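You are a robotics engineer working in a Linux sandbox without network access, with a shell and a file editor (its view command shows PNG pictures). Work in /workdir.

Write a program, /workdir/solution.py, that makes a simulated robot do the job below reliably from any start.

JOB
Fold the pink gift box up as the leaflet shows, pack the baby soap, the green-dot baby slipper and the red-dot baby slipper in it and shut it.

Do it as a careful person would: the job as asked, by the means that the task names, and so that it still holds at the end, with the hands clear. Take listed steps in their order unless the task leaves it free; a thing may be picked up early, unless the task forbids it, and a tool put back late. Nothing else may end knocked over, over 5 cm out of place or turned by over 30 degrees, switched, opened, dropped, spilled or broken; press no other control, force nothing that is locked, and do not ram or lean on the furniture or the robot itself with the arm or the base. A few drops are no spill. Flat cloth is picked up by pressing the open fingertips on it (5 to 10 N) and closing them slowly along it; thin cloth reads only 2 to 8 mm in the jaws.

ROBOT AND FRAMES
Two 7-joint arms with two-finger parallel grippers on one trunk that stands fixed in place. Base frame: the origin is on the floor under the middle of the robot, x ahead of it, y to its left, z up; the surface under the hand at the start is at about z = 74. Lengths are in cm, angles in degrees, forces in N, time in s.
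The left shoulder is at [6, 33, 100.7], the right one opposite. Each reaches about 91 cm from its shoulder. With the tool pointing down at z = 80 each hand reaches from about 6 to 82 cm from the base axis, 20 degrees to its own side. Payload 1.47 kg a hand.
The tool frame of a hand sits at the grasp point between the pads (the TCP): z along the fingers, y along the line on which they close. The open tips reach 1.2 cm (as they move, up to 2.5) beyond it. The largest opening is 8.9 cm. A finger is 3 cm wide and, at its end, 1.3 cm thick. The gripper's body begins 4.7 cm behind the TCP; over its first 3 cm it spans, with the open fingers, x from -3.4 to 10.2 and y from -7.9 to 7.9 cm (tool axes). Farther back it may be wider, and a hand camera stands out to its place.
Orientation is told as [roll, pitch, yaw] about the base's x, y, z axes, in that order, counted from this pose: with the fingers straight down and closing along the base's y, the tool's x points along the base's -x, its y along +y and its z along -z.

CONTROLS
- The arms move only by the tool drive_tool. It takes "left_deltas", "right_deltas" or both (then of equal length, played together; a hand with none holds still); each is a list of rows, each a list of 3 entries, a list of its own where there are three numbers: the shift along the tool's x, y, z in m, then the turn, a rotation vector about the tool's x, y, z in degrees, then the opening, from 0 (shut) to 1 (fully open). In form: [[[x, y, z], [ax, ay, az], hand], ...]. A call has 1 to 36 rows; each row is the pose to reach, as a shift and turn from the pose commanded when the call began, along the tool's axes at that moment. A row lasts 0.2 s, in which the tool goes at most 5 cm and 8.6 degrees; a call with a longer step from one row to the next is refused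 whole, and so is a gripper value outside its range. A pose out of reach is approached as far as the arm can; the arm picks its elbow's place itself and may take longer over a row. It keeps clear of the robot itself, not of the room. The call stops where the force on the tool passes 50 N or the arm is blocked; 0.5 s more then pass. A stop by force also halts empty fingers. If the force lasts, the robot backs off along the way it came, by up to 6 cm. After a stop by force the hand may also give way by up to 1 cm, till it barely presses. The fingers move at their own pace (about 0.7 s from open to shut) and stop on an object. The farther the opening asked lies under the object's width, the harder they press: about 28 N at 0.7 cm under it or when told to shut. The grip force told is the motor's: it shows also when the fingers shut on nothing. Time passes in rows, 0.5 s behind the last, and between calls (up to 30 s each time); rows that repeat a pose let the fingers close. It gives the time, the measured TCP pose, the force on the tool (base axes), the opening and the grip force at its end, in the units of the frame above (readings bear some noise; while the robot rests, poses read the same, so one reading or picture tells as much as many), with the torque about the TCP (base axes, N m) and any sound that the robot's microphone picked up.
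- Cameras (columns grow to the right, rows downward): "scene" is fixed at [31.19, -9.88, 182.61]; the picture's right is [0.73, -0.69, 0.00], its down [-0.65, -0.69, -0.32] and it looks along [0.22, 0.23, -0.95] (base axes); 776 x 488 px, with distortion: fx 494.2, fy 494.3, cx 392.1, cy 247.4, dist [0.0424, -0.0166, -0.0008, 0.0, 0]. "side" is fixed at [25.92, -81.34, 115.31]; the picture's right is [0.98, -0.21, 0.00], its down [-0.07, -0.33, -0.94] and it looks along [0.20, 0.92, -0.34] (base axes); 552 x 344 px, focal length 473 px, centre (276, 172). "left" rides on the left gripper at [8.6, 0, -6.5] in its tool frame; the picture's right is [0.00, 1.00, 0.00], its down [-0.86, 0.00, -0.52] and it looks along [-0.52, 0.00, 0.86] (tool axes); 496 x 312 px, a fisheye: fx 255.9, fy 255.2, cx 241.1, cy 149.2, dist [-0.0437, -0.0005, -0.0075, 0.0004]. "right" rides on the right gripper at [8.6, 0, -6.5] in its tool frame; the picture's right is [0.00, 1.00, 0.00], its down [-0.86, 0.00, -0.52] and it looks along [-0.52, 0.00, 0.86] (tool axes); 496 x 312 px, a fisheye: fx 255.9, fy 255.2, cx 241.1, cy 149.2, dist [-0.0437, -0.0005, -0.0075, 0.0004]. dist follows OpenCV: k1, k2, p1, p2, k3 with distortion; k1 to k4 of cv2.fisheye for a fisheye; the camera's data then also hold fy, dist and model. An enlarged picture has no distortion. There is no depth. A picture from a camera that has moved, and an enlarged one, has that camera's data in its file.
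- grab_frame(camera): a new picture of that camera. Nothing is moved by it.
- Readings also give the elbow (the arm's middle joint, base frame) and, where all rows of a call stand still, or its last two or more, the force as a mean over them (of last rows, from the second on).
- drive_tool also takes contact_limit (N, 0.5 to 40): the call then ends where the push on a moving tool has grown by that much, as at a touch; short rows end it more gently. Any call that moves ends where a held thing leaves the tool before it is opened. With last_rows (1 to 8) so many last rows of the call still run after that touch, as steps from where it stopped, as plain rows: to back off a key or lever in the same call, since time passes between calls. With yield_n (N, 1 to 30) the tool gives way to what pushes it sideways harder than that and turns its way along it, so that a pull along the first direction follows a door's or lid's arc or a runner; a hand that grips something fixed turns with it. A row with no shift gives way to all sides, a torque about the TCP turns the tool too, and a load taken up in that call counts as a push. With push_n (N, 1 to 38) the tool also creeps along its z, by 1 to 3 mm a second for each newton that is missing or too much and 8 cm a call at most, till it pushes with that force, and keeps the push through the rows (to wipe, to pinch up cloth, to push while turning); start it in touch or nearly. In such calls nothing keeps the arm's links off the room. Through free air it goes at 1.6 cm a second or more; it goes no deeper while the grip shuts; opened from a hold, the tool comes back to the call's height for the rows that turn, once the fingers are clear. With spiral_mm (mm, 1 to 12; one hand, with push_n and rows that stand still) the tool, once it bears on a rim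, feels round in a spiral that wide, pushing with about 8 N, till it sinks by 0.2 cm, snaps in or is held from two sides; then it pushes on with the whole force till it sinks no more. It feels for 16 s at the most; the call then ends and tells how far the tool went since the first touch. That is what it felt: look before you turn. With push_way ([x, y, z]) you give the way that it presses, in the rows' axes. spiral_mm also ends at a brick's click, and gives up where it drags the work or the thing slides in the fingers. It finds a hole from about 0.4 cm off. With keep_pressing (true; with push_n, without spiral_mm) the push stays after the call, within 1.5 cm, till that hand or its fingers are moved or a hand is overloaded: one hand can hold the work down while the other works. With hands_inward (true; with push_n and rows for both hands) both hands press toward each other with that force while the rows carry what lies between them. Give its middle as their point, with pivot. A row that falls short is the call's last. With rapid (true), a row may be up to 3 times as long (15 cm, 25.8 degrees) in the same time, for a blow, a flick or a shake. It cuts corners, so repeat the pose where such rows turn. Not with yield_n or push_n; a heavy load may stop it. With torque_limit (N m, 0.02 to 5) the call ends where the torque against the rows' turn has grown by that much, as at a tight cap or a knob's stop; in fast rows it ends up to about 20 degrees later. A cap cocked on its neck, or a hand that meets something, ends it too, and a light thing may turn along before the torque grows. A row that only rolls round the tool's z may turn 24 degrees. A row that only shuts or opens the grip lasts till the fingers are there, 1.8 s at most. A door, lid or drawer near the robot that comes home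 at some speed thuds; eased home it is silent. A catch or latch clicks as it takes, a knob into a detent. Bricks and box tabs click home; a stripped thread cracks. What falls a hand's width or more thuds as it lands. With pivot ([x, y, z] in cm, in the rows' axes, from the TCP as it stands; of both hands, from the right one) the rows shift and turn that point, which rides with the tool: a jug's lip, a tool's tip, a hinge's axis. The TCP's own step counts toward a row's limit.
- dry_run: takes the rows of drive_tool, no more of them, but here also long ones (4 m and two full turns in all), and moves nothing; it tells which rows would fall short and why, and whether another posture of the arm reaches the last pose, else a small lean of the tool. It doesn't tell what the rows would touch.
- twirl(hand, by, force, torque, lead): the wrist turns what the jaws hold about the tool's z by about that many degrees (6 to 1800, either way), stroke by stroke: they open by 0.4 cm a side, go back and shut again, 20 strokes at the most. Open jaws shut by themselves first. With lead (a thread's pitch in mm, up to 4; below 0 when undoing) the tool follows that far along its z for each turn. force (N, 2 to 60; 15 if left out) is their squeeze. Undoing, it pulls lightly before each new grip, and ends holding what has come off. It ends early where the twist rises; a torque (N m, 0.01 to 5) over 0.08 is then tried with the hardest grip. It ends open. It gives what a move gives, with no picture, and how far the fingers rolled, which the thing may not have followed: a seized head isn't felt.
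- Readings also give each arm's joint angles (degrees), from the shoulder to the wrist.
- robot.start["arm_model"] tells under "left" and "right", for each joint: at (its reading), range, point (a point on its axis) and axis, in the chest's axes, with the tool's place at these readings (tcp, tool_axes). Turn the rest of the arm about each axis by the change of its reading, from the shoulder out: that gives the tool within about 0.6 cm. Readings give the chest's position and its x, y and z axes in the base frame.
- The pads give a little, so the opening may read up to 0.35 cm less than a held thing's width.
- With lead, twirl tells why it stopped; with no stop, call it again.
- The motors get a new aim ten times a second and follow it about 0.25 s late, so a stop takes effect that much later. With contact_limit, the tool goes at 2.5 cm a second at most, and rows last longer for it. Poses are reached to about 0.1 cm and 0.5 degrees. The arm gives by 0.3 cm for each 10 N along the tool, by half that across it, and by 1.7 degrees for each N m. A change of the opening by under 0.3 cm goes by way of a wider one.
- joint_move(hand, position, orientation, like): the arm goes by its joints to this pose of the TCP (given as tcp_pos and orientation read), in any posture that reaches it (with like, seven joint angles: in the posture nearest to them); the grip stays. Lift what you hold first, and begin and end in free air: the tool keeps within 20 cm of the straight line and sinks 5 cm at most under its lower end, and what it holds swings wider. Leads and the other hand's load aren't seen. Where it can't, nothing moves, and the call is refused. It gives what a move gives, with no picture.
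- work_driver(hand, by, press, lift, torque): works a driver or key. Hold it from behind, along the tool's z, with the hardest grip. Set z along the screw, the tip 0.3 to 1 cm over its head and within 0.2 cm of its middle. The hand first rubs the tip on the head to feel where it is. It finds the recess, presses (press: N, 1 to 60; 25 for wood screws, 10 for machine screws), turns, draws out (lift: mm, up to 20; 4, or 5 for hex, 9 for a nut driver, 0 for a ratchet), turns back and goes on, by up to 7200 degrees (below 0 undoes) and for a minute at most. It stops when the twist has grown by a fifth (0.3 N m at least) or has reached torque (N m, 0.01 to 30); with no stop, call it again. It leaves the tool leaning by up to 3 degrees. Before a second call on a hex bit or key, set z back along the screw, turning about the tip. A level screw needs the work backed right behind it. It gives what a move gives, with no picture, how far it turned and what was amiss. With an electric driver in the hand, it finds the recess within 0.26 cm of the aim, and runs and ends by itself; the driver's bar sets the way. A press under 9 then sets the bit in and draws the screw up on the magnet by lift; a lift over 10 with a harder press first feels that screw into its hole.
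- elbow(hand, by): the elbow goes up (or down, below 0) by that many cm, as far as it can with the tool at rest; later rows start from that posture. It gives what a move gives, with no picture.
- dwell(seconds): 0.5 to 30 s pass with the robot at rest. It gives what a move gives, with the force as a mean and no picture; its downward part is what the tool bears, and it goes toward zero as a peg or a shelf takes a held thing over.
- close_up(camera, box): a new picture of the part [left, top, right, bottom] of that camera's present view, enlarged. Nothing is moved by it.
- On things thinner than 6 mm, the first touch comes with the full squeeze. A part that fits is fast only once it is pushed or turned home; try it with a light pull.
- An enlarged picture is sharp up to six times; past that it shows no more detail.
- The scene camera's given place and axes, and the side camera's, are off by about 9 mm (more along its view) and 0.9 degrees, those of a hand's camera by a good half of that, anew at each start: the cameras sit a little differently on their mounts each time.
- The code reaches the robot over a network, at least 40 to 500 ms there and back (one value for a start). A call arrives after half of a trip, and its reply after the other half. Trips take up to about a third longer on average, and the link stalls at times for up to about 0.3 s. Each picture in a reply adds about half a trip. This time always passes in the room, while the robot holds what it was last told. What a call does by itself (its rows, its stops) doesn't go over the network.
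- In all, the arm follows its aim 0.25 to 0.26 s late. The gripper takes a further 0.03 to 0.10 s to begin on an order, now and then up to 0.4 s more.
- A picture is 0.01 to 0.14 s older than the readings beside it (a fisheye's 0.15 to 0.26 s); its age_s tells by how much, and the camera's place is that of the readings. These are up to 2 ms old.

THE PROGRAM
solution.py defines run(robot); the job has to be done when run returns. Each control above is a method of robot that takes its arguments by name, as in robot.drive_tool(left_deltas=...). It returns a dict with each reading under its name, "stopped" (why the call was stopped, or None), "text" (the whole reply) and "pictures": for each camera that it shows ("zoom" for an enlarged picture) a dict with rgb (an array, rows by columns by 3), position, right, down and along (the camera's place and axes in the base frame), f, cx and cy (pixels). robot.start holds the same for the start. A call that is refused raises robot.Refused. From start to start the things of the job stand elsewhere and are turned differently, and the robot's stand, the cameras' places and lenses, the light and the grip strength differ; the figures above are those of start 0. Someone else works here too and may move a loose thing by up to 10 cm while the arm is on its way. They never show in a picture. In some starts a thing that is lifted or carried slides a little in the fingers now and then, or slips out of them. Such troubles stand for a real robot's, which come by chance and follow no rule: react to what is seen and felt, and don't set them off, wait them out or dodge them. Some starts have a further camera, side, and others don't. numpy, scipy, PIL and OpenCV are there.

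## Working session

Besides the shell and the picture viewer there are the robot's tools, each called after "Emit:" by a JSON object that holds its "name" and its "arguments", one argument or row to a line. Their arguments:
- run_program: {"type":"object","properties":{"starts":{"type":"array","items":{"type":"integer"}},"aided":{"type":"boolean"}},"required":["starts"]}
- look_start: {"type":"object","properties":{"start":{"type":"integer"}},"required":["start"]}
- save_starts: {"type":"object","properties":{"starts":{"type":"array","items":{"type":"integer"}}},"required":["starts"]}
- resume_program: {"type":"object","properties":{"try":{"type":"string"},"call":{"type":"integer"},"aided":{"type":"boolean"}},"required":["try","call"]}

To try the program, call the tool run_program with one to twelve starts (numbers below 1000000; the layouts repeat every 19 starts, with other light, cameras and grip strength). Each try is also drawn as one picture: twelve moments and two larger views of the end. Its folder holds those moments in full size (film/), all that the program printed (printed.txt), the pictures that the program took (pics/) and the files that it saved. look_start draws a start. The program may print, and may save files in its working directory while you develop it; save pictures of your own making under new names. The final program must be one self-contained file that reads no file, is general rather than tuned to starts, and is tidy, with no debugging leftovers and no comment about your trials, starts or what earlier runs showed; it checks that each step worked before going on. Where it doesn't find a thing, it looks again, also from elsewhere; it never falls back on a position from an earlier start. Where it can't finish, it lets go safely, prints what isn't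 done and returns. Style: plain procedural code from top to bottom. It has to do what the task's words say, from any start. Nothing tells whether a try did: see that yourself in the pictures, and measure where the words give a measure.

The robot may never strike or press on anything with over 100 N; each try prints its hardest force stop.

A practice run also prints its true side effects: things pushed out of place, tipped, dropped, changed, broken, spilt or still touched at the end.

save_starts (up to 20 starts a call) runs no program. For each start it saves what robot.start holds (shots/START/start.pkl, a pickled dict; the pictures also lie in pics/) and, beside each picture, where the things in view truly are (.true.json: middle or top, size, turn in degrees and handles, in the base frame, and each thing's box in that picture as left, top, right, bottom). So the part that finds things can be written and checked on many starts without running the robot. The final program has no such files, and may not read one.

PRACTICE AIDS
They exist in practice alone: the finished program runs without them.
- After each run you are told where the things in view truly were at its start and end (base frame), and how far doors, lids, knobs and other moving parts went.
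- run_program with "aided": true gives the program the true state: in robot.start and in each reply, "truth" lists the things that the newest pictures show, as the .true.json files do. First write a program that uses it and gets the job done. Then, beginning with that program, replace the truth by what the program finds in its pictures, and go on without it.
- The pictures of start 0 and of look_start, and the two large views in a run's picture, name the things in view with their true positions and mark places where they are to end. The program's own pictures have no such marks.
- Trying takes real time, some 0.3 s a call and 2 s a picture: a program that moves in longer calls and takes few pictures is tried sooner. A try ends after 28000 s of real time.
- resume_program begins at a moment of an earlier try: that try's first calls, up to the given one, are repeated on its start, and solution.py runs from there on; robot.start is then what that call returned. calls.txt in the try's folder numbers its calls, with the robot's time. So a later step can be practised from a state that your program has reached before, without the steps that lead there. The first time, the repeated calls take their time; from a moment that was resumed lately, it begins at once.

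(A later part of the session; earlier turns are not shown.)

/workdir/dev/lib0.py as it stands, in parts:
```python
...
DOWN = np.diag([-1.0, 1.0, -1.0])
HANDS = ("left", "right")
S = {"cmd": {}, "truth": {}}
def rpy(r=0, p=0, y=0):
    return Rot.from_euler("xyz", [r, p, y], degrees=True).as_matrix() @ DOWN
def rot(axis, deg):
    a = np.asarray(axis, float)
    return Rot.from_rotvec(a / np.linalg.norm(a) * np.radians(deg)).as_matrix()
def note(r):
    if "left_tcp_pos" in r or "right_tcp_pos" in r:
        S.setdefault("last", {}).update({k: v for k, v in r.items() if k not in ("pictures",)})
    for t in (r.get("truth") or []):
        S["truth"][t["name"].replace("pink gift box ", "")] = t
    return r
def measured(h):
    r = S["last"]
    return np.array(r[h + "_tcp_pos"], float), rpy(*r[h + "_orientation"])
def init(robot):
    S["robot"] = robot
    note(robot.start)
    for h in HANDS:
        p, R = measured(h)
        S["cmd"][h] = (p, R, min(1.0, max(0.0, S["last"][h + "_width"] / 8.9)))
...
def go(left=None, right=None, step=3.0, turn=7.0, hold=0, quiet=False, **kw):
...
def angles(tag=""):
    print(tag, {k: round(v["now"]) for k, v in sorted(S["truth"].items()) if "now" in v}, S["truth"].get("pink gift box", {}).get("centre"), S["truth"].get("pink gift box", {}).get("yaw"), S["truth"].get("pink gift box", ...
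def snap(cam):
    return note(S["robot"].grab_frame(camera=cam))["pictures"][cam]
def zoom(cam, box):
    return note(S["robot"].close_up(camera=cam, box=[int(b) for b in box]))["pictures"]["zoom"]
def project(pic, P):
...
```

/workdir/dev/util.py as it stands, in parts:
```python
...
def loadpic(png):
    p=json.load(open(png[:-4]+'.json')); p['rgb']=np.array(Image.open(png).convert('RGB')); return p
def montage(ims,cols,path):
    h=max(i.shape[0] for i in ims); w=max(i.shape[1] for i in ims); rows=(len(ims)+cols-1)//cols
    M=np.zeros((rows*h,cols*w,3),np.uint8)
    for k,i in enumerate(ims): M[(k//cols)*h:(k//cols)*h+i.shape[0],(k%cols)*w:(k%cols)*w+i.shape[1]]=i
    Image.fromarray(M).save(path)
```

View /workdir/v.png

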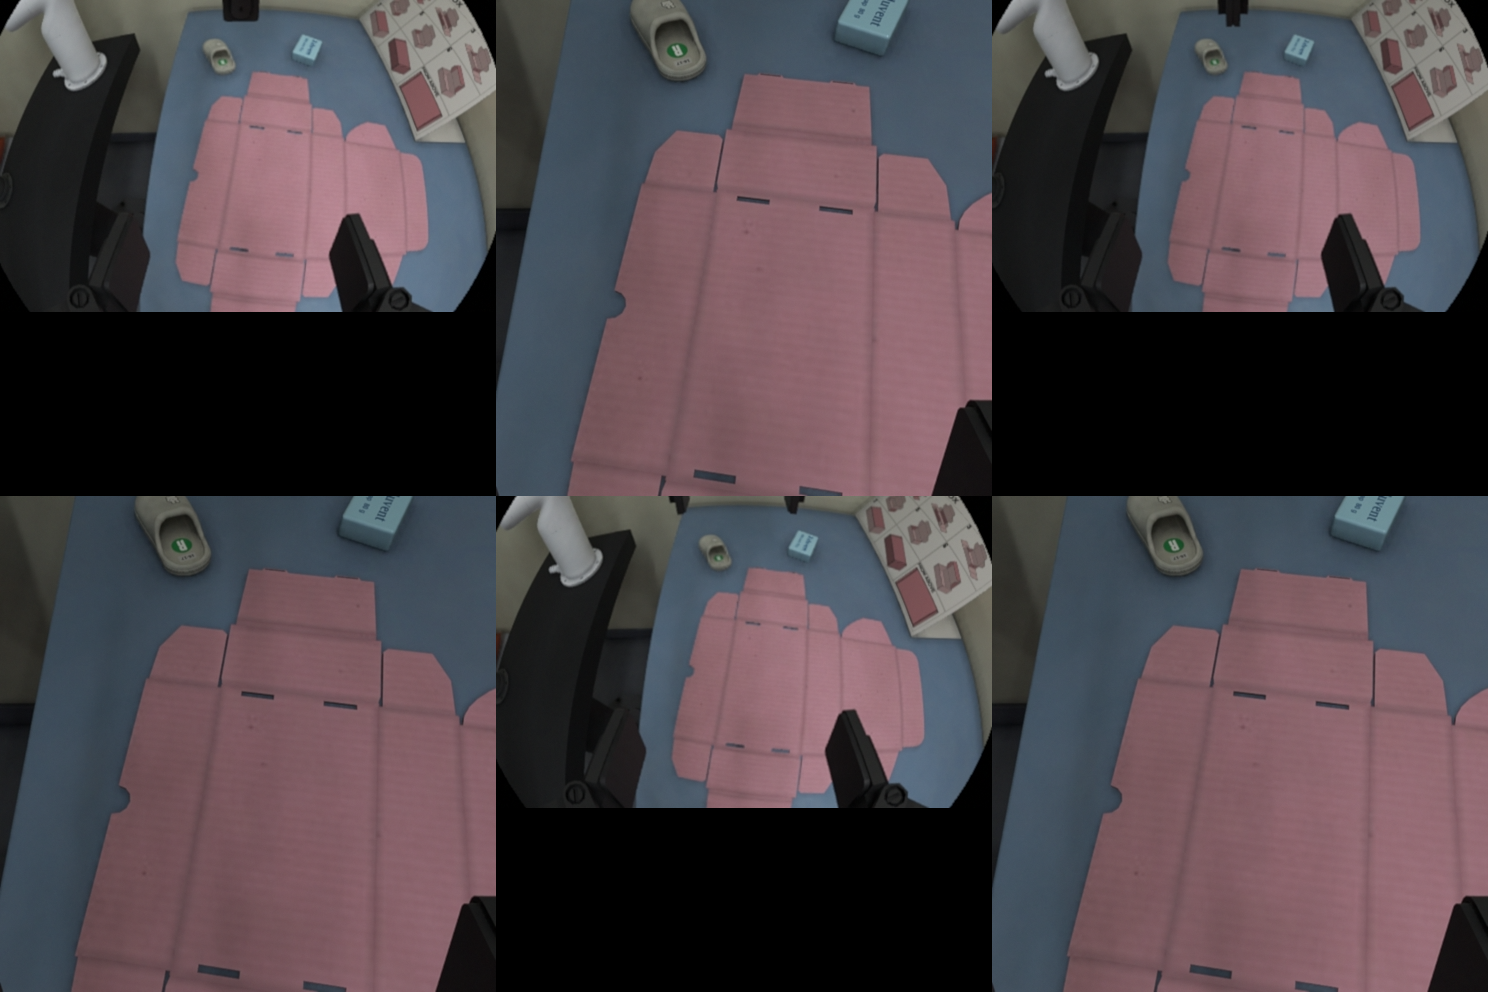

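```bash
cd /workdir/dev; cat >> lib0.py <<'EOF'
def zoom_at(cam, P, half):
    pic = S["robot"].start["pictures"][cam] if cam in ("scene","side") and cam in S["robot"].start.get("pictures",{}) else S.setdefault("pic_"+cam, None) or snap(cam)
    if cam in ("scene","side"): S["pic_"+cam]=pic
    c = project(pic, P); d = np.linalg.norm(np.asarray(P)-pic["position"]); h = half*pic["f"]/d
    H,W = pic["rgb"].shape[:2]
    return zoom(cam,[max(0,c[0]-h*1.5),max(0,c[1]-h),min(W,c[0]+h*1.5),min(H,c[1]+h)])
def A(*a): return np.array(a,float)
EOF
cat > e1.py <<'EOF'
def run(robot):
    init(robot)
    sd=robot.start['pictures']['side']; al=sd['along']; az=np.degrees(np.arctan2(al[1],al[0])); print(sd['position'],al,az)
    P=sd['position']+al*55; print(P)
    P[2]=max(P[2],92)
    go(left=(A(40,35,110),rpy(),0), right=(P,rpy(0,0,az-90),0),hold=3)
    zoom_at('side',P+[0,0,8],14); zoom_at('side',P+[0,0,1],5)
    go(right=(P,rpy(0,0,az),0),hold=3)
    zoom_at('side',P+[0,0,8],14); zoom_at('side',P+[0,0,1],5)
    go(right=(P,rpy(0,0,az),1),hold=5)
    zoom_at('side',P+[0,0,8],14); zoom_at('side',P+[0,0,1],5)
    go(right=(A(66,3,112),rpy(0,31,0),1),hold=3)
    snap('right'); zoom('right',[90,0,400,300])
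    for p in (A(49,4,0),A(42,-18,0)):
        go(right=(p+[0,0,78.5],rpy(),0),hold=3)
        r=go(right=(p+[0,0,75.5],rpy(),0),step=0.15,contact_limit=3)
        r=note(robot.dwell(seconds=0.5)); print(r['text'])
        go(right=(p+[0,0,85],rpy(),0))
EOF
cat lib0.py e1.py > ../solution.py
```

```text
(no output)
```

Emit:
{"name": "run_program", "arguments": {
  "starts": [5],
  "aided": true
}}

```text
start 5: the program ran to its end; ended at 29 s after 20 calls; force stops 0; side effects: none; picture: runs/004_start5/film.png
truly, at the start (base frame, cm): pink gift box middle [49.3, 4.4, 74.1], turned -98.0 degrees; baby soap middle [59.6, 35.3, 75.2], turned -116.0 degrees; pink gift box inside top [49.7, 4.4, 74.3], turned -98.0 degrees; green-dot baby slipper middle [40.1, 33.1, 75.6], turned -158.0 degrees; red-dot baby slipper middle [38.0, -26.4, 75.6], turned 93.0 degrees; pink gift box left inner wall middle [52.3, 24.8, 74.1], turned to 0.0 degrees (shut 90.0, open 0.0); pink gift box left front ear middle [42.3, 18.8, 74.1], turned to -0.0 degrees (shut 90.0, open 0.0); pink gift box left wall top middle [51.8, 21.5, 74.1], turned to 0.0 degrees (shut 90.0, open 0.0); pink gift box left outer wall middle [51.4, 18.2, 74.1], turned to 0.0 degrees (shut 90.0, open 0.0); pink gift box right outer wall middle [47.3, -9.3, 74.1], turned to 0.0 degrees (shut 90.0, open 0.0); pink gift box right wall top middle [46.8, -12.7, 74.1], turned to 0.0 degrees (shut 90.0, open 0.0); pink gift box right front ear middle [38.5, -7.4, 74.1], turned to -0.0 degrees (shut 90.0, open 0.0); pink gift box right inner wall middle [46.4, -16.0, 74.1], turned to 0.0 degrees (shut 90.0, open 0.0); pink gift box right back ear middle [56.4, -10.0, 74.1], turned to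 0.0 degrees (shut 90.0, open 0.0); pink gift box left back ear middle [60.2, 16.2, 74.1], turned to 0.0 degrees (shut 90.0, open 0.0); pink gift box front wall middle [40.3, 5.8, 74.1], turned to 0.0 degrees (shut 90.0, open 0.0)
truly, at the end (base frame, cm): pink gift box middle [49.4, 4.4, 74.2], turned -98.0 degrees; baby soap middle [59.6, 35.3, 75.2], turned -116.0 degrees; pink gift box inside top [49.8, 4.4, 74.3], turned -98.0 degrees; green-dot baby slipper middle [40.1, 33.1, 75.6], turned -158.0 degrees; red-dot baby slipper middle [38.0, -26.4, 75.6], turned 93.0 degrees; pink gift box right inner wall middle [46.4, -16.0, 74.2], turned to -0.0 degrees (shut 90.0, open 0.0); pink gift box right wall top middle [46.9, -12.7, 74.2], turned to -0.0 degrees (shut 90.0, open 0.0); pink gift box right outer wall middle [47.3, -9.3, 74.2], turned to 0.0 degrees (shut 90.0, open 0.0); pink gift box right front ear middle [38.5, -7.3, 74.2], turned to 0.0 degrees (shut 90.0, open 0.0); pink gift box right back ear middle [56.4, -10.0, 74.2], turned to 0.0 degrees (shut 90.0, open 0.0); small left-foot black cat slipper middle [43.8, -41.1, 77.0], turned 94.0 degrees; pink gift box front wall middle [40.3, 5.8, 74.2], turned to 0.0 degrees (shut 90.0, open 0.0); pink gift box right lid wing middle [65.8, -10.0, 74.1], turned to 0.0 degrees (shut 90.0, open 0.0); pink gift box back wall middle [58.5, 3.1, 74.2], turned to -0.0 degrees (shut 90.0, open 0.0); pink gift box left inner wall middle [52.3, 24.8, 74.2], turned to -0.0 degrees (shut 90.0, open 0.0); pink gift box left front ear middle [42.3, 18.9, 74.2], turned to -0.0 degrees (shut 90.0, open 0.0)
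truly, parts that move: pink gift box left inner wall turns from 90 (shut) to 0 (open) degrees: 0 at the start, 0 to 0 on the way, -0 at the end; pink gift box left front ear turns from 90 (shut) to 0 (open) degrees: -0 at the start, -0 to -0 on the way, -0 at the end; pink gift box left wall top turns from 90 (shut) to 0 (open) degrees: 0 at the start, 0 to 0 on the way, -0 at the end; pink gift box left outer wall turns from 90 (shut) to 0 (open) degrees: 0 at the start, 0 to 0 on the way, 0 at the end; pink gift box right outer wall turns from 90 (shut) to 0 (open) degrees: 0 at the start, 0 to 0 on the way, 0 at the end; pink gift box right wall top turns from 90 (shut) to 0 (open) degrees: 0 at the start, 0 to 0 on the way, -0 at the end; pink gift box right front ear turns from 90 (shut) to 0 (open) degrees: -0 at the start, -0 to -0 on the way, 0 at the end; pink gift box right inner wall turns from 90 (shut) to 0 (open) degrees: 0 at the start, 0 to 0 on the way, -0 at the end
ht p=[49.08  3.66 76.74] err=[ 0.08 -0.34  1.24] ang=0.2 F=[-0.1 -0.7  0.2] w=0.0 stop=stopped in row 13 (right hand): the force on the tool changed by as much as was asked; the commanded pose now lies on the row's line, as far along as the tool got
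time: 20.1
left_tcp_pos: [41.96, 32.4, 104.15]
left_orientation: [0.7, 0.1, -0.3]
left_contact_force: [-0.3, -0.1, 0.2]
left_mean force: [0.26, 0.29, -0.13]
left_ft_torque: [-0.01, 0.03, 0.02]
left_width: 0.0
left_gripper_force: 19.9
left_joint angles: [46.5, -29.8, -35.8, 126.6, -17.9, 79.2, -162.2]
left_elbow: [0.78, 43.01, 128.16]
right_tcp_pos: [49.08, 3.66, 76.75]
right_orientation: [-0.2, -0.1, 0.1]
right_contact_force: [-0.2, -0.2, 0.5]
right_mean force: [0.05, 0.03, 0.43]
right_ft_torque: [0.01, -0.03, 0.0]
right_width: 0.0
right_gripper_force: 22.4
right_joint angles: [166.2, -66.7, -108.1, 100.0, -68.9, 69.6, -101.4]
right_elbow: [33.79, -34.74, 110.81]
chest position: [-0.0, 0.01, 100.7]
chest axes: [[1.0, 0.0, 0.0], [0.0, 1.0, 0.0], [0.0, 0.0, 1.0]]
hardest press of base, trunk or arm so far: 55 N
stops so far: 1
  t=21.2 right p=[49.04  3.9  84.98] err=[ 0.04 -0.1  -0.02] ang=0.3 F=[-0.7  0.6  0.5] w=0.0 stop=None
  t=24.1 right p=[ 41.86 -17.95  78.26] err=[-0.14  0.05 -0.24] ang=0.3 F=[ 0.6 -0.9  0.5] w=0.0 stop=None
  t=27.2 right p=[ 41.98 -17.95  76.75] err=[-0.02  0.05  1.25] ang=0.3 F=[-0.9  0.2  0.4] w=0.0 stop=stopped in row 13 (right hand): the force on the tool changed by as much as was asked; the commanded pose now lies on the row's line, as far along as the tool got
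time: 28.3
left_tcp_pos: [41.96, 32.4, 104.15]
left_orientation: [0.7, 0.1, -0.3]
left_contact_force: [-0.1, 0.4, 0.0]
left_mean force: [0.01, 0.15, 0.22]
left_ft_torque: [0.0, 0.01, 0.0]
left_width: 0.0
left_gripper_force: 20.0
left_joint angles: [46.5, -29.8, -35.8, 126.6, -17.9, 79.2, -162.2]
left_elbow: [0.83, 42.93, 128.32]
right_tcp_pos: [41.99, -17.95, 76.75]
right_orientation: [0.2, 0.2, 0.0]
right_contact_force: [-0.1, 0.0, 0.6]
right_mean force: [-0.16, -0.19, -0.1]
right_ft_torque: [-0.01, 0.01, -0.02]
right_width: 0.0
right_gripper_force: 22.5
right_joint angles: [118.8, -59.8, -97.1, 139.0, -73.5, 63.2, -108.1]
right_elbow: [22.61, -52.9, 115.16]
chest position: [-0.0, 0.01, 100.7]
chest axes: [[1.0, 0.0, 0.0], [0.0, 1.0, 0.0], [0.0, 0.0, 1.0]]
hardest press of base, trunk or arm so far: 55 N
stops so far: 1
  t=29.4 right p=[ 42.12 -17.88  84.89] err=[ 0.12  0.12 -0.11] ang=0.1 F=[0.8 0.2 0.4] w=0.0 stop=None
```

```bash
cd /workdir/dev; head -12 ../runs/004_start5/printed.txt | cut -c1-400; python3 -c "
from util import *
fs=[f for f in sorted(glob.glob('../runs/004_start5/pics/*.png')) if '000' not in f]
print(fs)
montage([loadpic(f)['rgb'] for f in fs[:6]],2,'../v.png')
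"
```

```text
[ -2.23 -71.95 105.39] [ 0.59  0.78 -0.23] 53.03595306309074
[ 29.97 -29.16  92.86]
  t=2.6 left p=[ 41.97  32.43 104.15] err=[ 1.97 -2.57 -5.85] ang=0.8 F=[-1.2  0.3  0.1] w=0.0 stop=stopped in row 7 (left hand): the arm was blocked (forearm on something outside); the commanded pose is now the measured one
  t=2.6 right p=[ 37.62 -18.64  98.4 ] err=[ 7.65 10.52  5.54] ang=18.8 F=[-0.7  0.5 -0.6] w=0.01 stop=stopped in row 7 (left hand): the arm was blocked (forearm on something outside); the commanded pose is now the measured one
  t=6.3 right p=[ 30.09 -29.18  92.86] err=[ 0.12 -0.02 -0.  ] ang=0.5 F=[ 0.7 -0.1  0.5] w=0.01 stop=None
  t=9.0 right p=[ 30.09 -29.19  92.86] err=[ 0.12 -0.03 -0.  ] ang=0.2 F=[ 0.6 -0.7  0.4] w=8.89 stop=None
  t=12.2 right p=[ 53.7   -7.82 105.69] err=[-12.3  -10.82  -6.31] ang=20.4 F=[ 0.4 -0.7  0.9] w=8.89 stop=None
  t=15.8 right p=[49.07  3.71 78.25] err=[ 0.07 -0.29 -0.25] ang=0.2 F=[ 0.1 -0.7 -0.9] w=0.0 stop=None
  t=19.0 right p=[49.08  3.66 76.74] err=[ 0.08 -0.34  1.24] ang=0.2 F=[-0.1 -0.7  0.2] w=0.0 stop=stopped in row 13 (right hand): the force on the tool changed by as much as was asked; the commanded pose now lies on the row's line, as far along as the tool got
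time: 20.1
left_tcp_pos: [41.96, 32.4, 104.15]
left_orientation: [0.7, 0.1, -0.3]
['../runs/004_start5/pics/002_zoom.png', '../runs/004_start5/pics/003_zoom.png', '../runs/004_start5/pics/006_zoom.png', '../runs/004_start5/pics/007_zoom.png', '../runs/004_start5/pics/009_zoom.png', '../runs/004_start5/pics/010_zoom.png', '../runs/004_start5/pics/013_right.png', '../runs/004_start5/pics/014_zoom.png']
```

View /workdir/v.png

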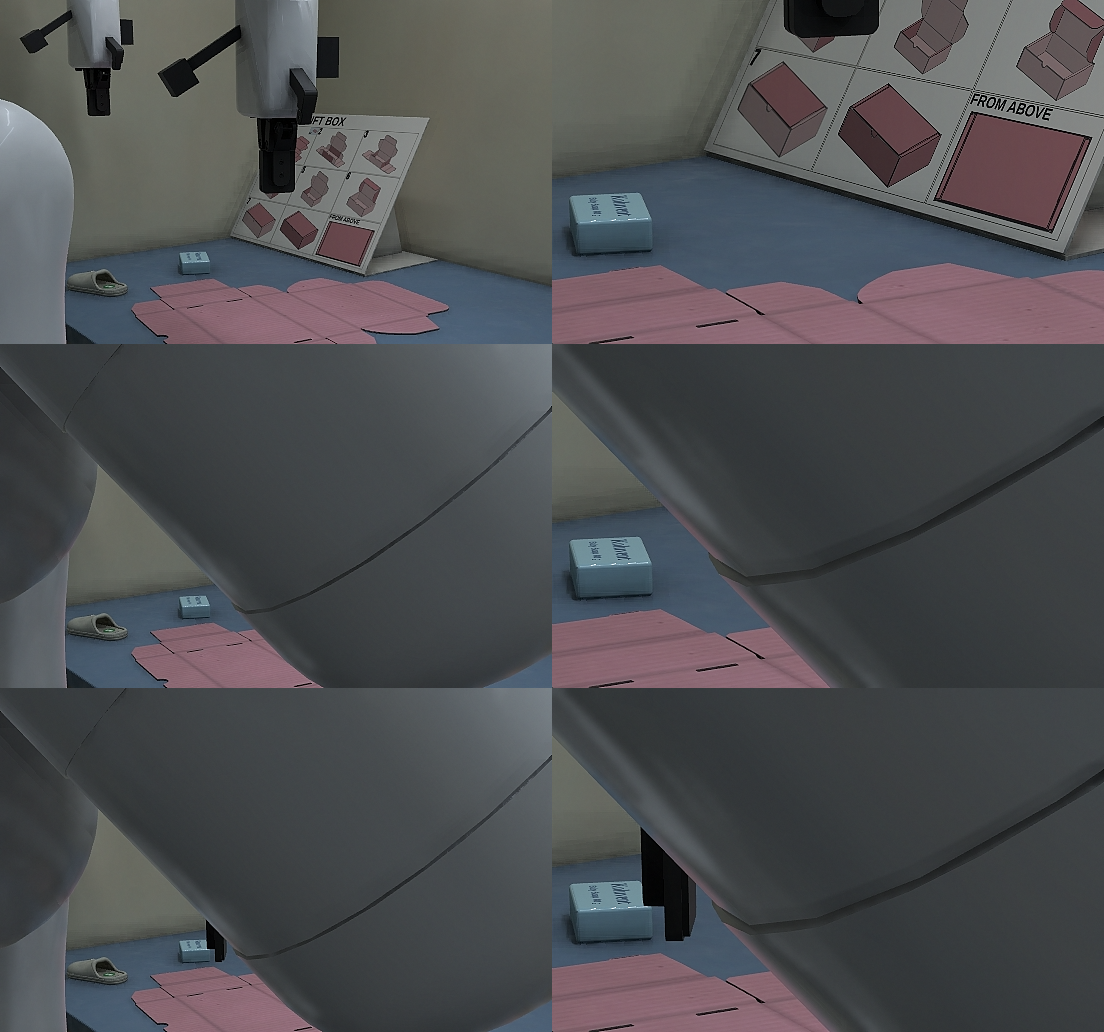

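View /workdir/runs/004_start5/film.png

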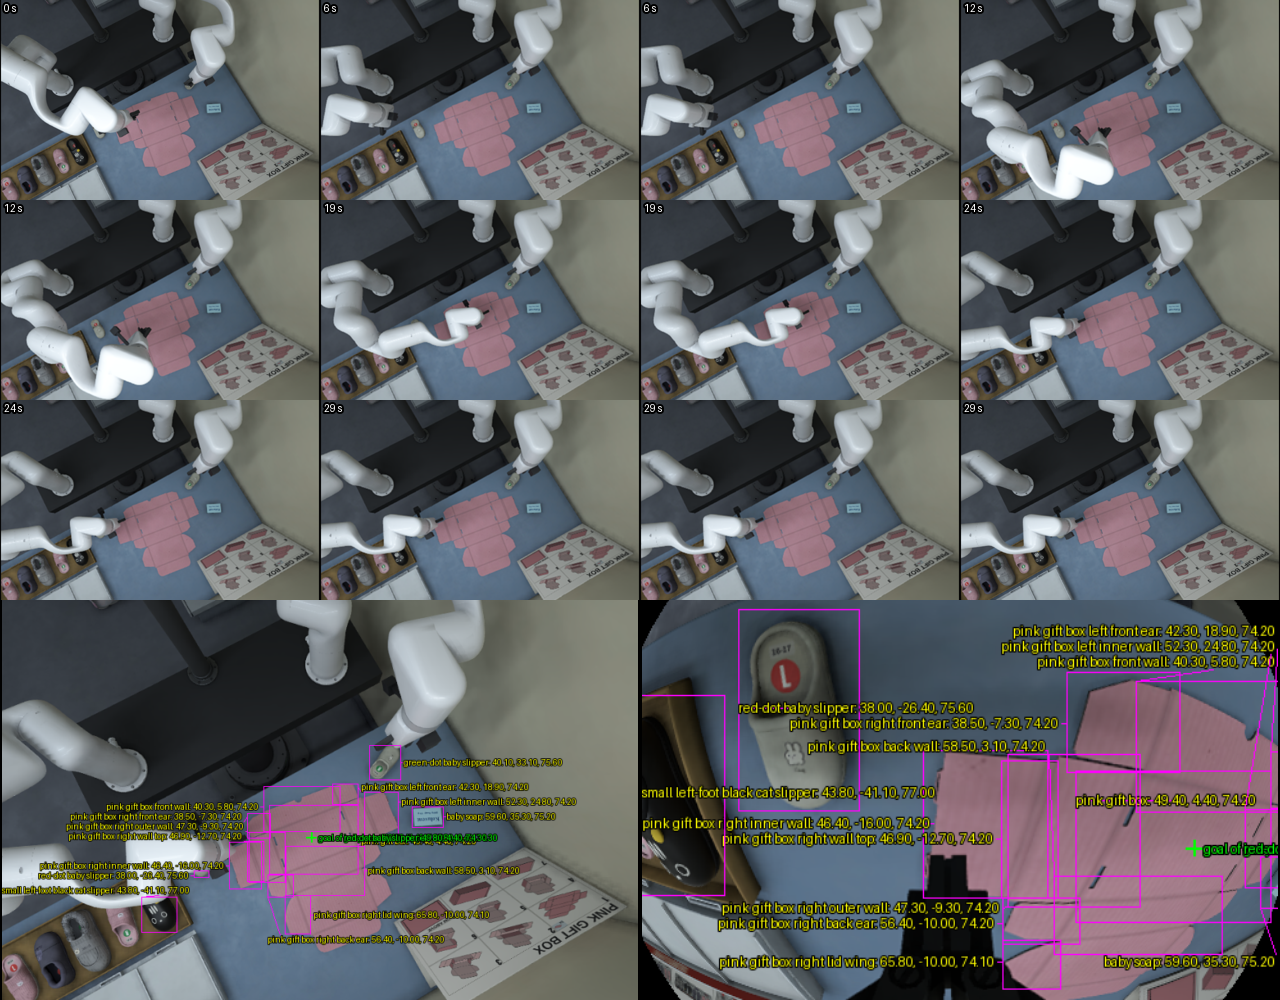

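```bash
cd /workdir/dev; cat >> lib0.py <<'EOF'
def fk(h, q):
    m = S["model"][h]
    R = np.eye(3); t = np.zeros(3); pts = []; axs = []
    for a, p, d in zip(m["axis"], m["point"], np.asarray(q) - m["at"]):
        a = np.asarray(a, float); a = a / np.linalg.norm(a); p = np.asarray(p, float)
        pts.append(R @ p + t); axs.append(R @ a)
        K = np.array([[0, -a[2], a[1]], [a[2], 0, -a[0]], [-a[1], a[0], 0]]); th = np.radians(d)
        Rj = np.eye(3) + np.sin(th) * K + (1 - np.cos(th)) * K @ K
        t = R @ (p - Rj @ p) + t; R = R @ Rj
    c = S["chest"]
    return R @ np.array(m["tcp"]) + t + c, R @ np.array(m["tool_axes"]).T, np.array(pts) + c, np.array(axs)
def ik(h, p, R, q0, pref=None, iters=60):
    q = np.array(q0, float); rng = np.array(S["model"][h]["range"])
    for i in range(iters):
        t, Rt, pts, axs = fk(h, q)
        e = np.r_[p - t, 20 * Rot.from_matrix(R @ Rt.T).as_rotvec()]
        J = np.r_[np.cross(axs, t - pts).T, 20 * axs.T]
        Ji = J.T @ np.linalg.inv(J @ J.T + 0.5 * np.eye(6))
        dq = np.degrees(Ji @ e)
        if pref is not None and i < iters - 8:
            n = np.linalg.svd(J)[2][-1]
            dq += 0.3 * n * (n @ (np.array([0, 0, 1, 0, 0.15, 0, 0]) * (pref - q)))
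        dq *= min(1, 15 / (np.abs(dq).max() + 1e-9))
        q = np.clip(q + dq, rng[:, 0] + 3, rng[:, 1] - 3)
    return q, np.linalg.norm(e)
def jmove(h, p, R, like=None):
    o = Rot.from_matrix(R @ DOWN.T).as_euler("xyz", degrees=True)
    kw = {} if like is None else {"like": [float(v) for v in like]}
    r = note(S["robot"].joint_move(hand=h, position=[float(v) for v in p], orientation=o.tolist(), **kw))
    S["cmd"][h] = (np.array(p, float), R, S["cmd"][h][2])
    print(f"  t={r['time']:.1f} jmove {h} err={measured(h)[0]-p} q={r[h+'_joint angles']} stop={r['stopped']}")
    return r
_init = init
def init(robot):
    _init(robot)
    if "arm_model" in robot.start:
        S["model"] = robot.start["arm_model"]
    S["chest"] = np.array(robot.start["chest position"], float)
def boxframe():
    b = S["truth"]["pink gift box"]
    S["B"] = (A(b["centre"][0], b["centre"][1], 74.0), rot([0, 0, 1], b["yaw"]))
def W(x, y, z): return S["B"][0] + S["B"][1] @ A(x, y, z)
def tool(z, y):
    """tool axes from the finger direction and the closing line, both in the box frame"""
    z = A(*z) / np.linalg.norm(z); y = A(*y); y = y - z * (y @ z); y /= np.linalg.norm(y)
    return S["B"][1] @ np.c_[np.cross(y, z), y, z]
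def tip(p, R, o=0.0, off=(0, 0, 2.47)):
    return (W(*p) - R @ A(*off), R, o)
EOF
cat > e1.py <<'EOF'
def run(robot):
    init(robot); boxframe()
    # finger pictures
    sd=robot.start['pictures']['side']; al=sd['along']; az=np.degrees(np.arctan2(al[1],al[0]))
    P=A(48,-12,97)
    d=P-sd['position']; az=np.degrees(np.arctan2(d[1],d[0]))
    go(left=(A(50,22,100),rpy(),0), right=(P,rpy(0,0,az-90),0),hold=3)
    zoom_at('side',P+[0,0,8],14); zoom_at('side',P+[0,0,1],5)
    go(right=(P,rpy(0,0,az),0),hold=3)
    zoom_at('side',P+[0,0,8],14); zoom_at('side',P+[0,0,1],5)
    go(right=(P,rpy(0,0,az),1),hold=5)
    zoom_at('side',P+[0,0,8],14); zoom_at('side',P+[0,0,1],5)
    go(right=(A(45,-8,108),rpy(0,-20,0),1),hold=3)
    snap('right'); zoom('right',[90,0,400,300])
    go(right=(A(45,-15,100),rpy(),0))
    for h in HANDS: print(h, fk(h,S['last'][h+'_joint angles'])[0], measured(h)[0], S['last'][h+'_joint angles'])
    RL=tool((0.3,0,-1),(1,0,0))
    if (RL.T@A(-1,0,0))[0]<0: RL=RL@rot([0,0,1],180)
    RR=tool((0,0,-1),(1,0,0))
    if (RR.T@A(-1,0,0))[0]<0: RR=RR@rot([0,0,1],180)
    go(left=tip((-2,0,3),RL), right=tip((26,0,3),RR))
    go(left=tip((-2,0,0.9),RL), right=tip((26,0,1),RR))
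    r=go(left=tip((-2,0,0.9),RL),hold=8,push_n=8,keep_pressing=True); print(r['text'][:600])
    go(right=tip((26,0,-0.5),RR),step=0.1,contact_limit=2)
    p=measured('right')[0]; print('table', p)
    go(right=tip((26,0,0.05),RR))
    go(right=tip((23,0,0.05),RR),step=0.15,contact_limit=3)
    p=S['B'][1].T@(measured('right')[0]-S['B'][0]); print('edge', p)
    x=p[0]
    for dz,dx in ((0.3,0.05),(0.7,0.1),(1.2,0.2),(2,0.5),(3,1)):
        go(right=tip((x-dx,0,dz),RR),step=0.3,hold=1)
        zoom_at('side',W(17,0,3),9); angles()
EOF
cat lib0.py e1.py > ../solution.py
```

```text
(no output)
```

Emit:
{"name": "run_program", "arguments": {
  "starts": [10],
  "aided": true
}}

```text
start 10: the program ran to its end; ended at 47 s after 29 calls; force stops 0; side effects: gift is still touched; picture: runs/005_start10/film.png
truly, at the start (base frame, cm): pink gift box middle [45.3, 6.1, 74.1], turned -95.0 degrees; baby soap middle [54.7, 40.9, 75.2], turned -145.0 degrees; pink gift box inside top [45.7, 6.1, 74.3], turned -95.0 degrees; green-dot baby slipper middle [39.3, 36.2, 75.6], turned -107.0 degrees; red-dot baby slipper middle [48.8, -22.9, 75.6], turned -85.0 degrees; pink gift box left inner wall middle [47.1, 26.7, 74.1], turned to 0.0 degrees (shut 90.0, open 0.0); pink gift box right outer wall middle [44.1, -7.7, 74.1], turned to 0.0 degrees (shut 90.0, open 0.0); pink gift box right wall top middle [43.7, -11.1, 74.1], turned to 0.0 degrees (shut 90.0, open 0.0); pink gift box left wall top middle [46.8, 23.3, 74.1], turned to 0.0 degrees (shut 90.0, open 0.0); pink gift box right inner wall middle [43.5, -14.4, 74.1], turned to 0.0 degrees (shut 90.0, open 0.0); pink gift box right back ear middle [53.1, -7.9, 74.1], turned to 0.0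 degrees (shut 90.0, open 0.0); pink gift box left front ear middle [37.4, 20.1, 74.1], turned to -0.0 degrees (shut 90.0, open 0.0); pink gift box left outer wall middle [46.5, 20.0, 74.1], turned to 0.0 degrees (shut 90.0, open 0.0); pink gift box right front ear middle [35.1, -6.2, 74.1], turned to -0.0 degrees (shut 90.0, open 0.0); pink gift box back wall middle [54.5, 5.3, 74.1], turned to -0.0 degrees (shut 90.0, open 0.0); pink gift box right lid wing middle [62.5, -7.4, 74.1], turned to 0.0 degrees (shut 90.0, open 0.0)
truly, at the end (base frame, cm): pink gift box middle [45.4, 6.1, 74.1], turned -95.0 degrees; baby soap middle [54.7, 40.9, 75.2], turned -145.0 degrees; pink gift box inside top [45.8, 6.1, 74.3], turned -95.0 degrees; green-dot baby slipper middle [39.3, 36.2, 75.6], turned -107.0 degrees; red-dot baby slipper middle [48.9, -23.1, 75.6], turned -84.0 degrees; pink gift box right inner wall middle [43.5, -14.4, 74.2], turned to -0.0 degrees (shut 90.0, open 0.0); pink gift box right wall top middle [43.8, -11.1, 74.2], turned to -0.0 degrees (shut 90.0, open 0.0); pink gift box front wall middle [36.2, 6.9, 74.2], turned to 0.0 degrees (shut 90.0, open 0.0); pink gift box back wall middle [54.5, 5.3, 74.1], turned to 0.0 degrees (shut 90.0, open 0.0); pink gift box right outer wall middle [44.1, -7.8, 74.1], turned to 0.0 degrees (shut 90.0, open 0.0); pink gift box left outer wall middle [46.6, 19.9, 74.1], turned to 0.0 degrees (shut 90.0, open 0.0); pink gift box left front ear middle [37.5, 20.1, 74.2], turned to 0.0 degrees (shut 90.0, open 0.0); pink gift box left back ear middle [55.6, 18.5, 74.1], turned to 0.0 degrees (shut 90.0, open 0.0); pink gift box right front ear middle [35.1, -6.3, 74.2], turned to -0.0 degrees (shut 90.0, open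 0.0); pink gift box right back ear middle [53.2, -7.9, 74.2], turned to 0.0 degrees (shut 90.0, open 0.0); pink gift box left wall top middle [46.9, 23.3, 74.2], turned to -0.0 degrees (shut 90.0, open 0.0)
truly, parts that move: pink gift box left inner wall turns from 90 (shut) to 0 (open) degrees: 0 at the start, 0 to 0 on the way, 0 at the end; pink gift box right outer wall turns from 90 (shut) to 0 (open) degrees: 0 at the start, 0 to 0 on the way, 0 at the end; pink gift box right wall top turns from 90 (shut) to 0 (open) degrees: 0 at the start, 0 to 0 on the way, -0 at the end; pink gift box left wall top turns from 90 (shut) to 0 (open) degrees: 0 at the start, 0 to 0 on the way, -0 at the end; pink gift box right inner wall turns from 90 (shut) to 0 (open) degrees: 0 at the start, 0 to 0 on the way, -0 at the end; pink gift box right back ear turns from 90 (shut) to 0 (open) degrees: 0 at the start, 0 to 0 on the way, 0 at the end; pink gift box left front ear turns from 90 (shut) to 0 (open) degrees: -0 at the start, -0 to -0 on the way, 0 at the end; pink gift box left outer wall turns from 90 (shut) to 0 (open) degrees: 0 at the start, 0 to 0 on the way, 0 at the end
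 F=[0.  0.4 0.2] w=0.01 stop=None
  t=35.4 right p=[ 43.22 -18.38  76.57] err=[-0.08 -1.57  0.05] ang=0.4 F=[-0.6  0.1  1.1] w=0.01 stop=stopped in row 12 (right hand): the force on the tool changed by as much as was asked; the commanded pose now lies on the row's line, as far along as the tool got
edge [24.57  0.06  2.57]
  t=36.7 right p=[ 43.16 -18.21  76.78] err=[-0.    0.11  0.01] ang=0.4 F=[ 0.6 -0.3  0.1] w=0.01 stop=None
 {'back wall': 0, 'front wall': 0, 'left back ear': 0, 'left front ear': 0, 'left inner wall': 0, 'left lid wing': 0, 'left outer wall': 0, 'left wall top': 0, 'lid': 0, 'right back ear': 0, 'right front ear': 0, 'right inner wall': 0, 'right lid wing': 0, 'right outer wall': 0, 'right wall top': 0} [45.3, 6.1, 74.1] -95.0 0
  t=38.9 right p=[ 43.1  -18.28  77.22] err=[-0.07 -0.    0.05] ang=0.4 F=[ 0.4 -0.4  0.3] w=0.01 stop=None
 {'back wall': 0, 'front wall': 0, 'left back ear': 0, 'left front ear': 0, 'left inner wall': 0, 'left lid wing': 0, 'left outer wall': 0, 'left wall top': 0, 'lid': 0, 'right back ear': 0, 'right front ear': 0, 'right inner wall': 0, 'right lid wing': 0, 'right outer wall': 0, 'right wall top': 0} [45.4, 6.1, 74.1] -95.0 0
  t=40.9 right p=[ 43.09 -18.07  77.71] err=[-0.09  0.11  0.04] ang=0.4 F=[-0.8  0.2  0. ] w=0.01 stop=None
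 {'back wall': 0, 'front wall': 0, 'left back ear': 0, 'left front ear': 0, 'left inner wall': 0, 'left lid wing': 0, 'left outer wall': 0, 'left wall top': 0, 'lid': 0, 'right back ear': 0, 'right front ear': 0, 'right inner wall': 0, 'right lid wing': 0, 'right outer wall': 0, 'right wall top': 0} [45.4, 6.1, 74.1] -95.0 0
  t=43.3 right p=[ 43.13 -17.85  78.53] err=[-0.07  0.03  0.06] ang=0.4 F=[ 0.2 -0.4 -0.4] w=0.01 stop=None
 {'back wall': 0, 'front wall': 0, 'left back ear': 0, 'left front ear': 0, 'left inner wall': 0, 'left lid wing': 0, 'left outer wall': 0, 'left wall top': 0, 'lid': 0, 'right back ear': 0, 'right front ear': 0, 'right inner wall': 0, 'right lid wing': 0, 'right outer wall': 0, 'right wall top': 0} [45.4, 6.1, 74.1] -95.0 0
  t=45.9 right p=[ 43.19 -17.33  79.47] err=[-0.06  0.05  0.  ] ang=0.4 F=[ 0.2 -1.3  0. ] w=0.01 stop=None
 {'back wall': 0, 'front wall': 0, 'left back ear': 0, 'left front ear': 0, 'left inner wall': 0, 'left lid wing': 0, 'left outer wall': 0, 'left wall top': 0, 'lid': 0, 'right back ear': 0, 'right front ear': 0, 'right inner wall': 0, 'right lid wing': 0, 'right outer wall': 0, 'right wall top': 0} [45.4, 6.1, 74.1] -95.0 0
```

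```bash
cd /workdir/dev; head -32 ../runs/005_start10/printed.txt | cut -c1-200; python3 -c "
from util import *
fs=[f for f in sorted(glob.glob('../runs/005_start10/pics/*.png')) if '000' not in f]
montage([loadpic(f)['rgb'] for f in fs[:6]+fs[7:10]],3,'../v.png')
"
```

```text
  t=2.4 left p=[50.08 22.12 99.93] err=[ 0.08  0.12 -0.07] ang=0.1 F=[-0.5  0.4 -0.5] w=0.0 stop=None
  t=2.4 right p=[ 48.   -11.91  97.08] err=[0.   0.09 0.08] ang=0.3 F=[ 0.7 -0.2  0.2] w=0.0 stop=None
  t=9.4 right p=[ 48.   -12.04  97.02] err=[ 0.   -0.04  0.02] ang=0.2 F=[-0.1 -0.4 -0.5] w=0.0 stop=None
  t=13.4 right p=[ 47.99 -12.03  97.  ] err=[-0.01 -0.03  0.  ] ang=0.2 F=[ 0.1 -1.1  0.2] w=8.87 stop=None
  t=18.2 right p=[ 44.97  -8.1  108.03] err=[-0.03 -0.1   0.03] ang=0.4 F=[-0.7 -0.1  0.1] w=8.87 stop=None
  t=21.1 right p=[ 44.83 -15.14  99.96] err=[-0.17 -0.14 -0.04] ang=0.2 F=[-0.1 -0.9  0.1] w=0.01 stop=None
left [ 50.08  22.15 100.  ] [50.1  22.17 99.96] [-77.0, -32.0, 76.1, 114.2, 32.0, 76.7, 168.5]
right [ 44.8  -15.16  99.92] [ 44.83 -15.14  99.96] [-58.2, 59.0, 113.2, 117.1, -52.1, 93.6, -113.3]
  t=23.8 left p=[45.53  8.79 79.21] err=[-0.01 -0.01 -0.16] ang=0.1 F=[ 0.1 -0.4 -0.1] w=0.0 stop=None
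  t=23.8 right p=[ 43.36 -19.78  79.69] err=[0.33 0.02 0.22] ang=0.3 F=[-0.5 -0.7 -0.4] w=0.01 stop=None
  t=24.9 left p=[45.49  8.89 77.15] err=[-0.05  0.09 -0.12] ang=0.1 F=[-0.2  0.4  0. ] w=0.0 stop=None
  t=24.9 right p=[ 43.28 -19.8   77.66] err=[0.25 0.   0.19] ang=0.2 F=[-0.4 -0.8 -1. ] w=0.01 stop=None
  t=27.6 left p=[45.56  8.66 76.75] err=[ 0.02 -0.14 -0.52] ang=0.2 F=[-2.7  1.4  8. ] w=0.0 stop=None
time: 27.6
left_tcp_pos: [45.56, 8.66, 76.75]
left_orientation: [-16.6, -0.1, -4.9]
left_contact_force: [-2.7, 1.4, 8.0]
left_mean force: [-2.18, 1.51, 6.64]
left_still pressing with: 8
left_ft_torque: [0.02, 0.08, -0.04]
left_width: 0.0
left_gripper_force: 20.2
left_joint angles: [-89.9, -39.4, 114.6, 129.4, 73.5, 52.7, 149.5]
left_elbow: [10.62, 12.83, 121.68]
right_tcp_pos: [43.27, -19.82, 77.67]
right_orientation: [-0.1, 0.2, -4.9]
right_contact_force: [0.1, 0.4, -0.9]
right_mean force: [0.18, 0.09, 0.03]
right_ft_torque: [-0.02, -0.04, -0.05]
right_width: 0.01
right_gripper_force: 22.5
ri
```

View /workdir/v.png

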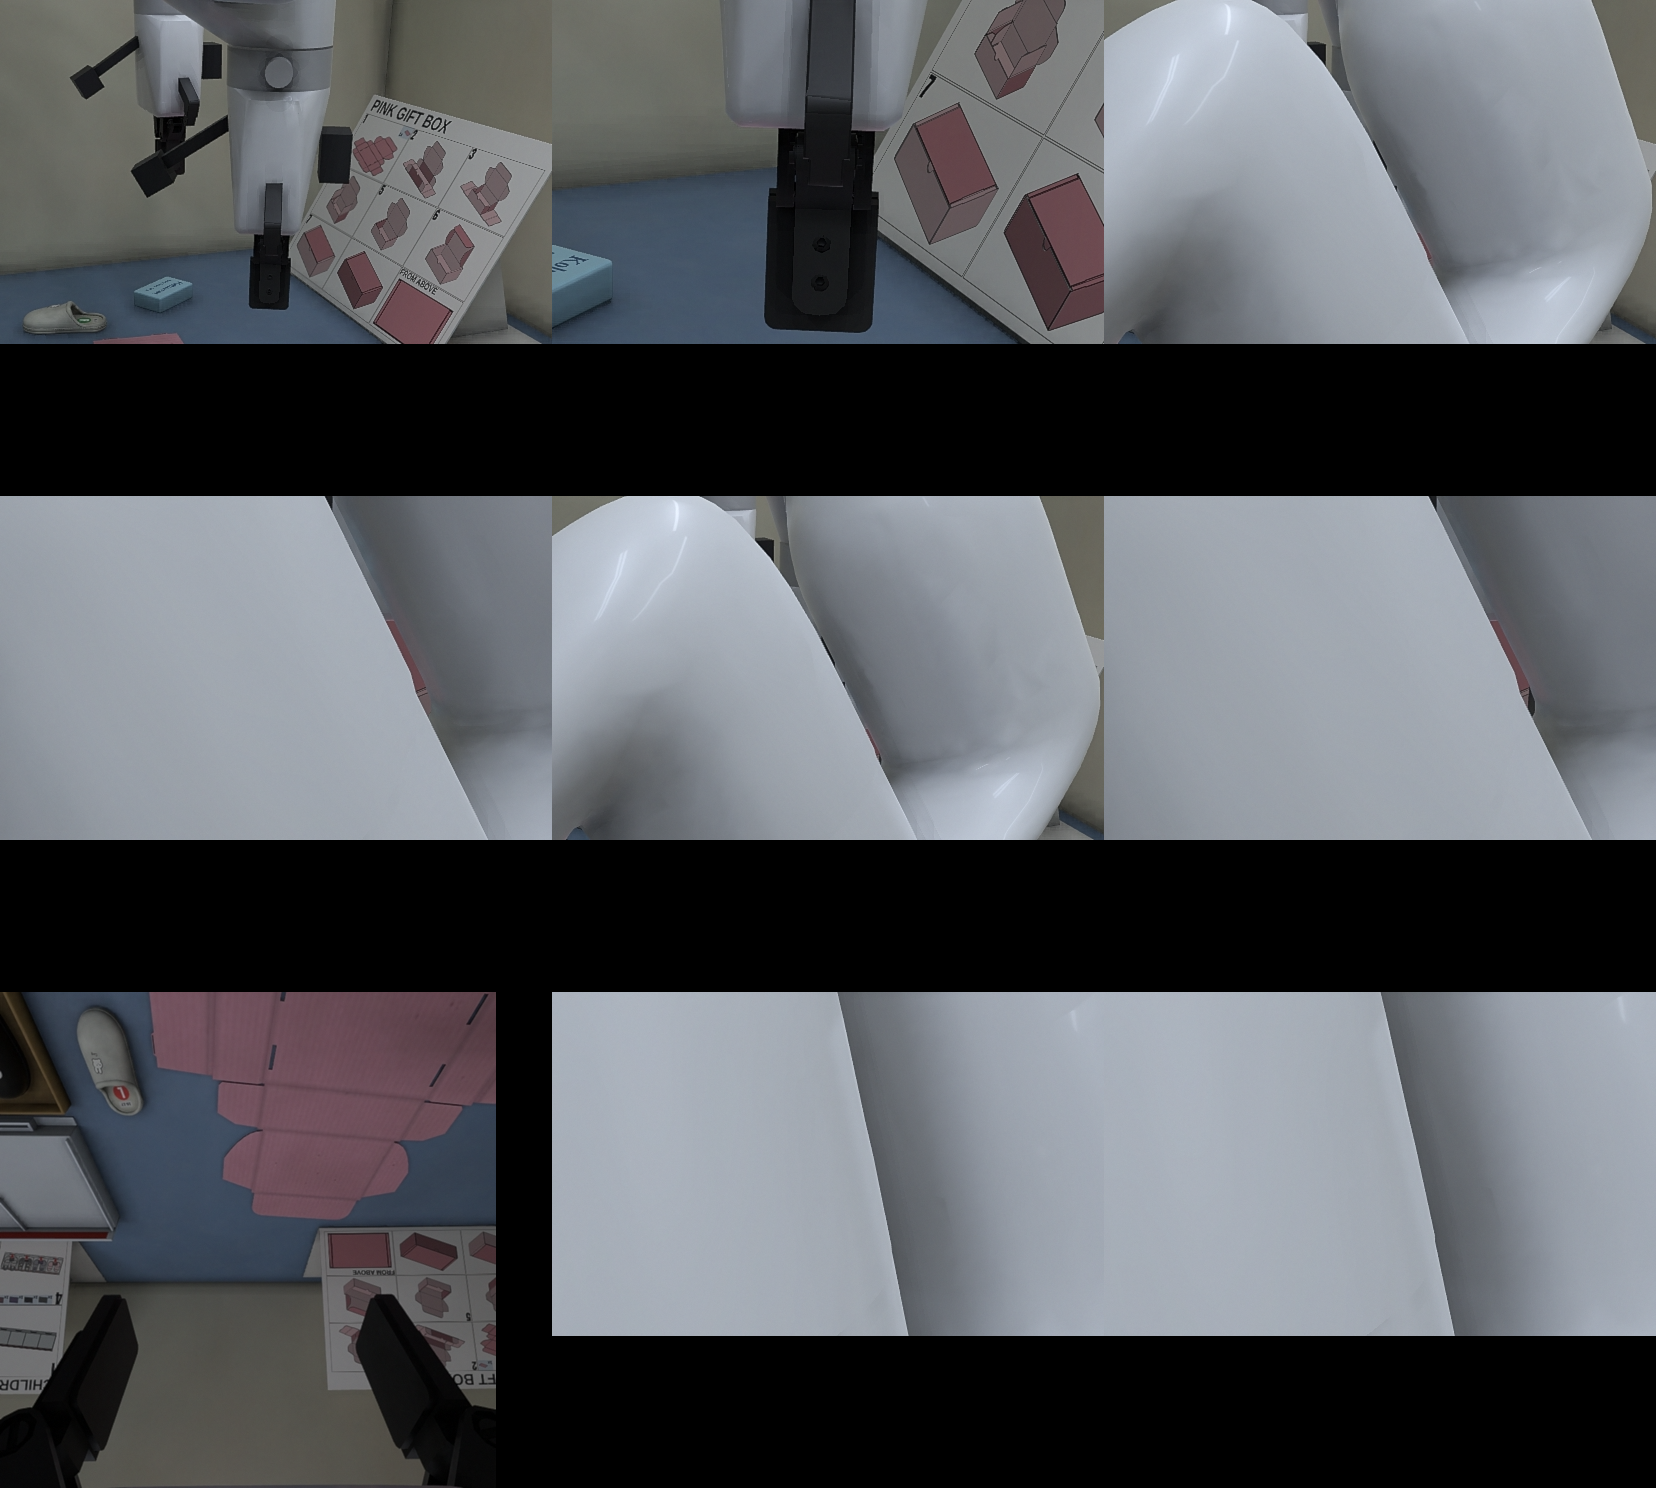

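```bash
cd /workdir/dev; cat >> lib0.py <<'EOF'
def posture(h, p, R, swivel=0):
    best = None
    sgn = 1 if h == "right" else -1
    sh = S["chest"] + S["model"][h]["point"][0]
    w = p - 20 * R[:, 2] - sh
    az = sgn * np.degrees(np.arctan2(w[1], w[0]))
    for j7 in (0, 110, -110):
        q, e = ik(h, p, R, [az, 0, swivel, 80, 0, 80, j7], pref=A(0, 0, swivel, 0, 0, 0, 0))
        c = e * 100 + abs(q[2] - swivel) + 0.2 * abs(q[4]) + 0.1 * abs(q[6])
        if best is None or c < best[0]: best = (c, q, e)
    return best[1]
def place(h, pose, swivel=0):
    q = posture(h, pose[0], pose[1], swivel)
    print("  want", q)
    jmove(h, pose[0], pose[1], q)
def toolx(z, x):
    z = A(*z) / np.linalg.norm(z); x = A(*x); x = x - z * (x @ z); x /= np.linalg.norm(x)
    return S["B"][1] @ np.c_[x, np.cross(z, x), z]
def inbox(h, off=(0,0,2.47)):
    p, R = measured(h)
    return S["B"][1].T @ (p + R @ A(*off) - S["B"][0])
EOF
cat > e1.py <<'EOF'
def run(robot):
    t0=time.time()
    init(robot); boxframe()
    sd=robot.start['pictures']['side']
    P=A(52,-12,97)
    d=P-sd['position']; az=np.degrees(np.arctan2(d[1],d[0]))
    place('left',(A(45,25,98),rpy(0,0,120),0))
    place('right',(P,rpy(0,0,az+180),0))
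    go(right=(P,rpy(0,0,az+180),0),left=(A(45,25,98),rpy(0,0,120),0),hold=5)
    zoom_at('side',P+[0,0,8],14); zoom_at('side',P+[0,0,1],5)
    go(right=(P,rpy(0,0,az+180),1),hold=5)
    zoom_at('side',P+[0,0,8],14); zoom_at('side',P+[0,0,1],5)
    RL=toolx((0.3,0,-1),(0,1,0))
    RR=toolx((0,0,-1),(1,0,0))
    go(right=(P,rpy(0,0,az+180),0),hold=3)
    place('left',tip((-2,0,12),RL)); place('right',tip((26,0,12),RR))
    go(left=tip((-2,0,0.9),RL), right=tip((26,0,1),RR))
    r=go(left=tip((-2,0,0.9),RL),hold=8,push_n=8,keep_pressing=True)
    go(right=tip((26,0,-0.5),RR),step=0.1,contact_limit=2)
    z=inbox('right')[2]; print('table', inbox('right'))
    go(right=tip((26,0,z+0.03),RR))
    go(right=tip((23,0,z+0.03),RR),step=0.15,contact_limit=3)
    print('edge',inbox('right'))
    x=inbox('right')[0]
    for dz,dx in ((0.03,0.2),(0.3,0.25),(0.7,0.3),(1.2,0.45),(2,0.7),(3,1.3)):
        go(right=tip((x-dx,0,z+dz),RR),step=0.3,hold=1)
        zoom_at('side',W(17,0,3),9); angles()
    print(time.time()-t0)
EOF
cat lib0.py e1.py > ../solution.py
```

```text
(no output)
```

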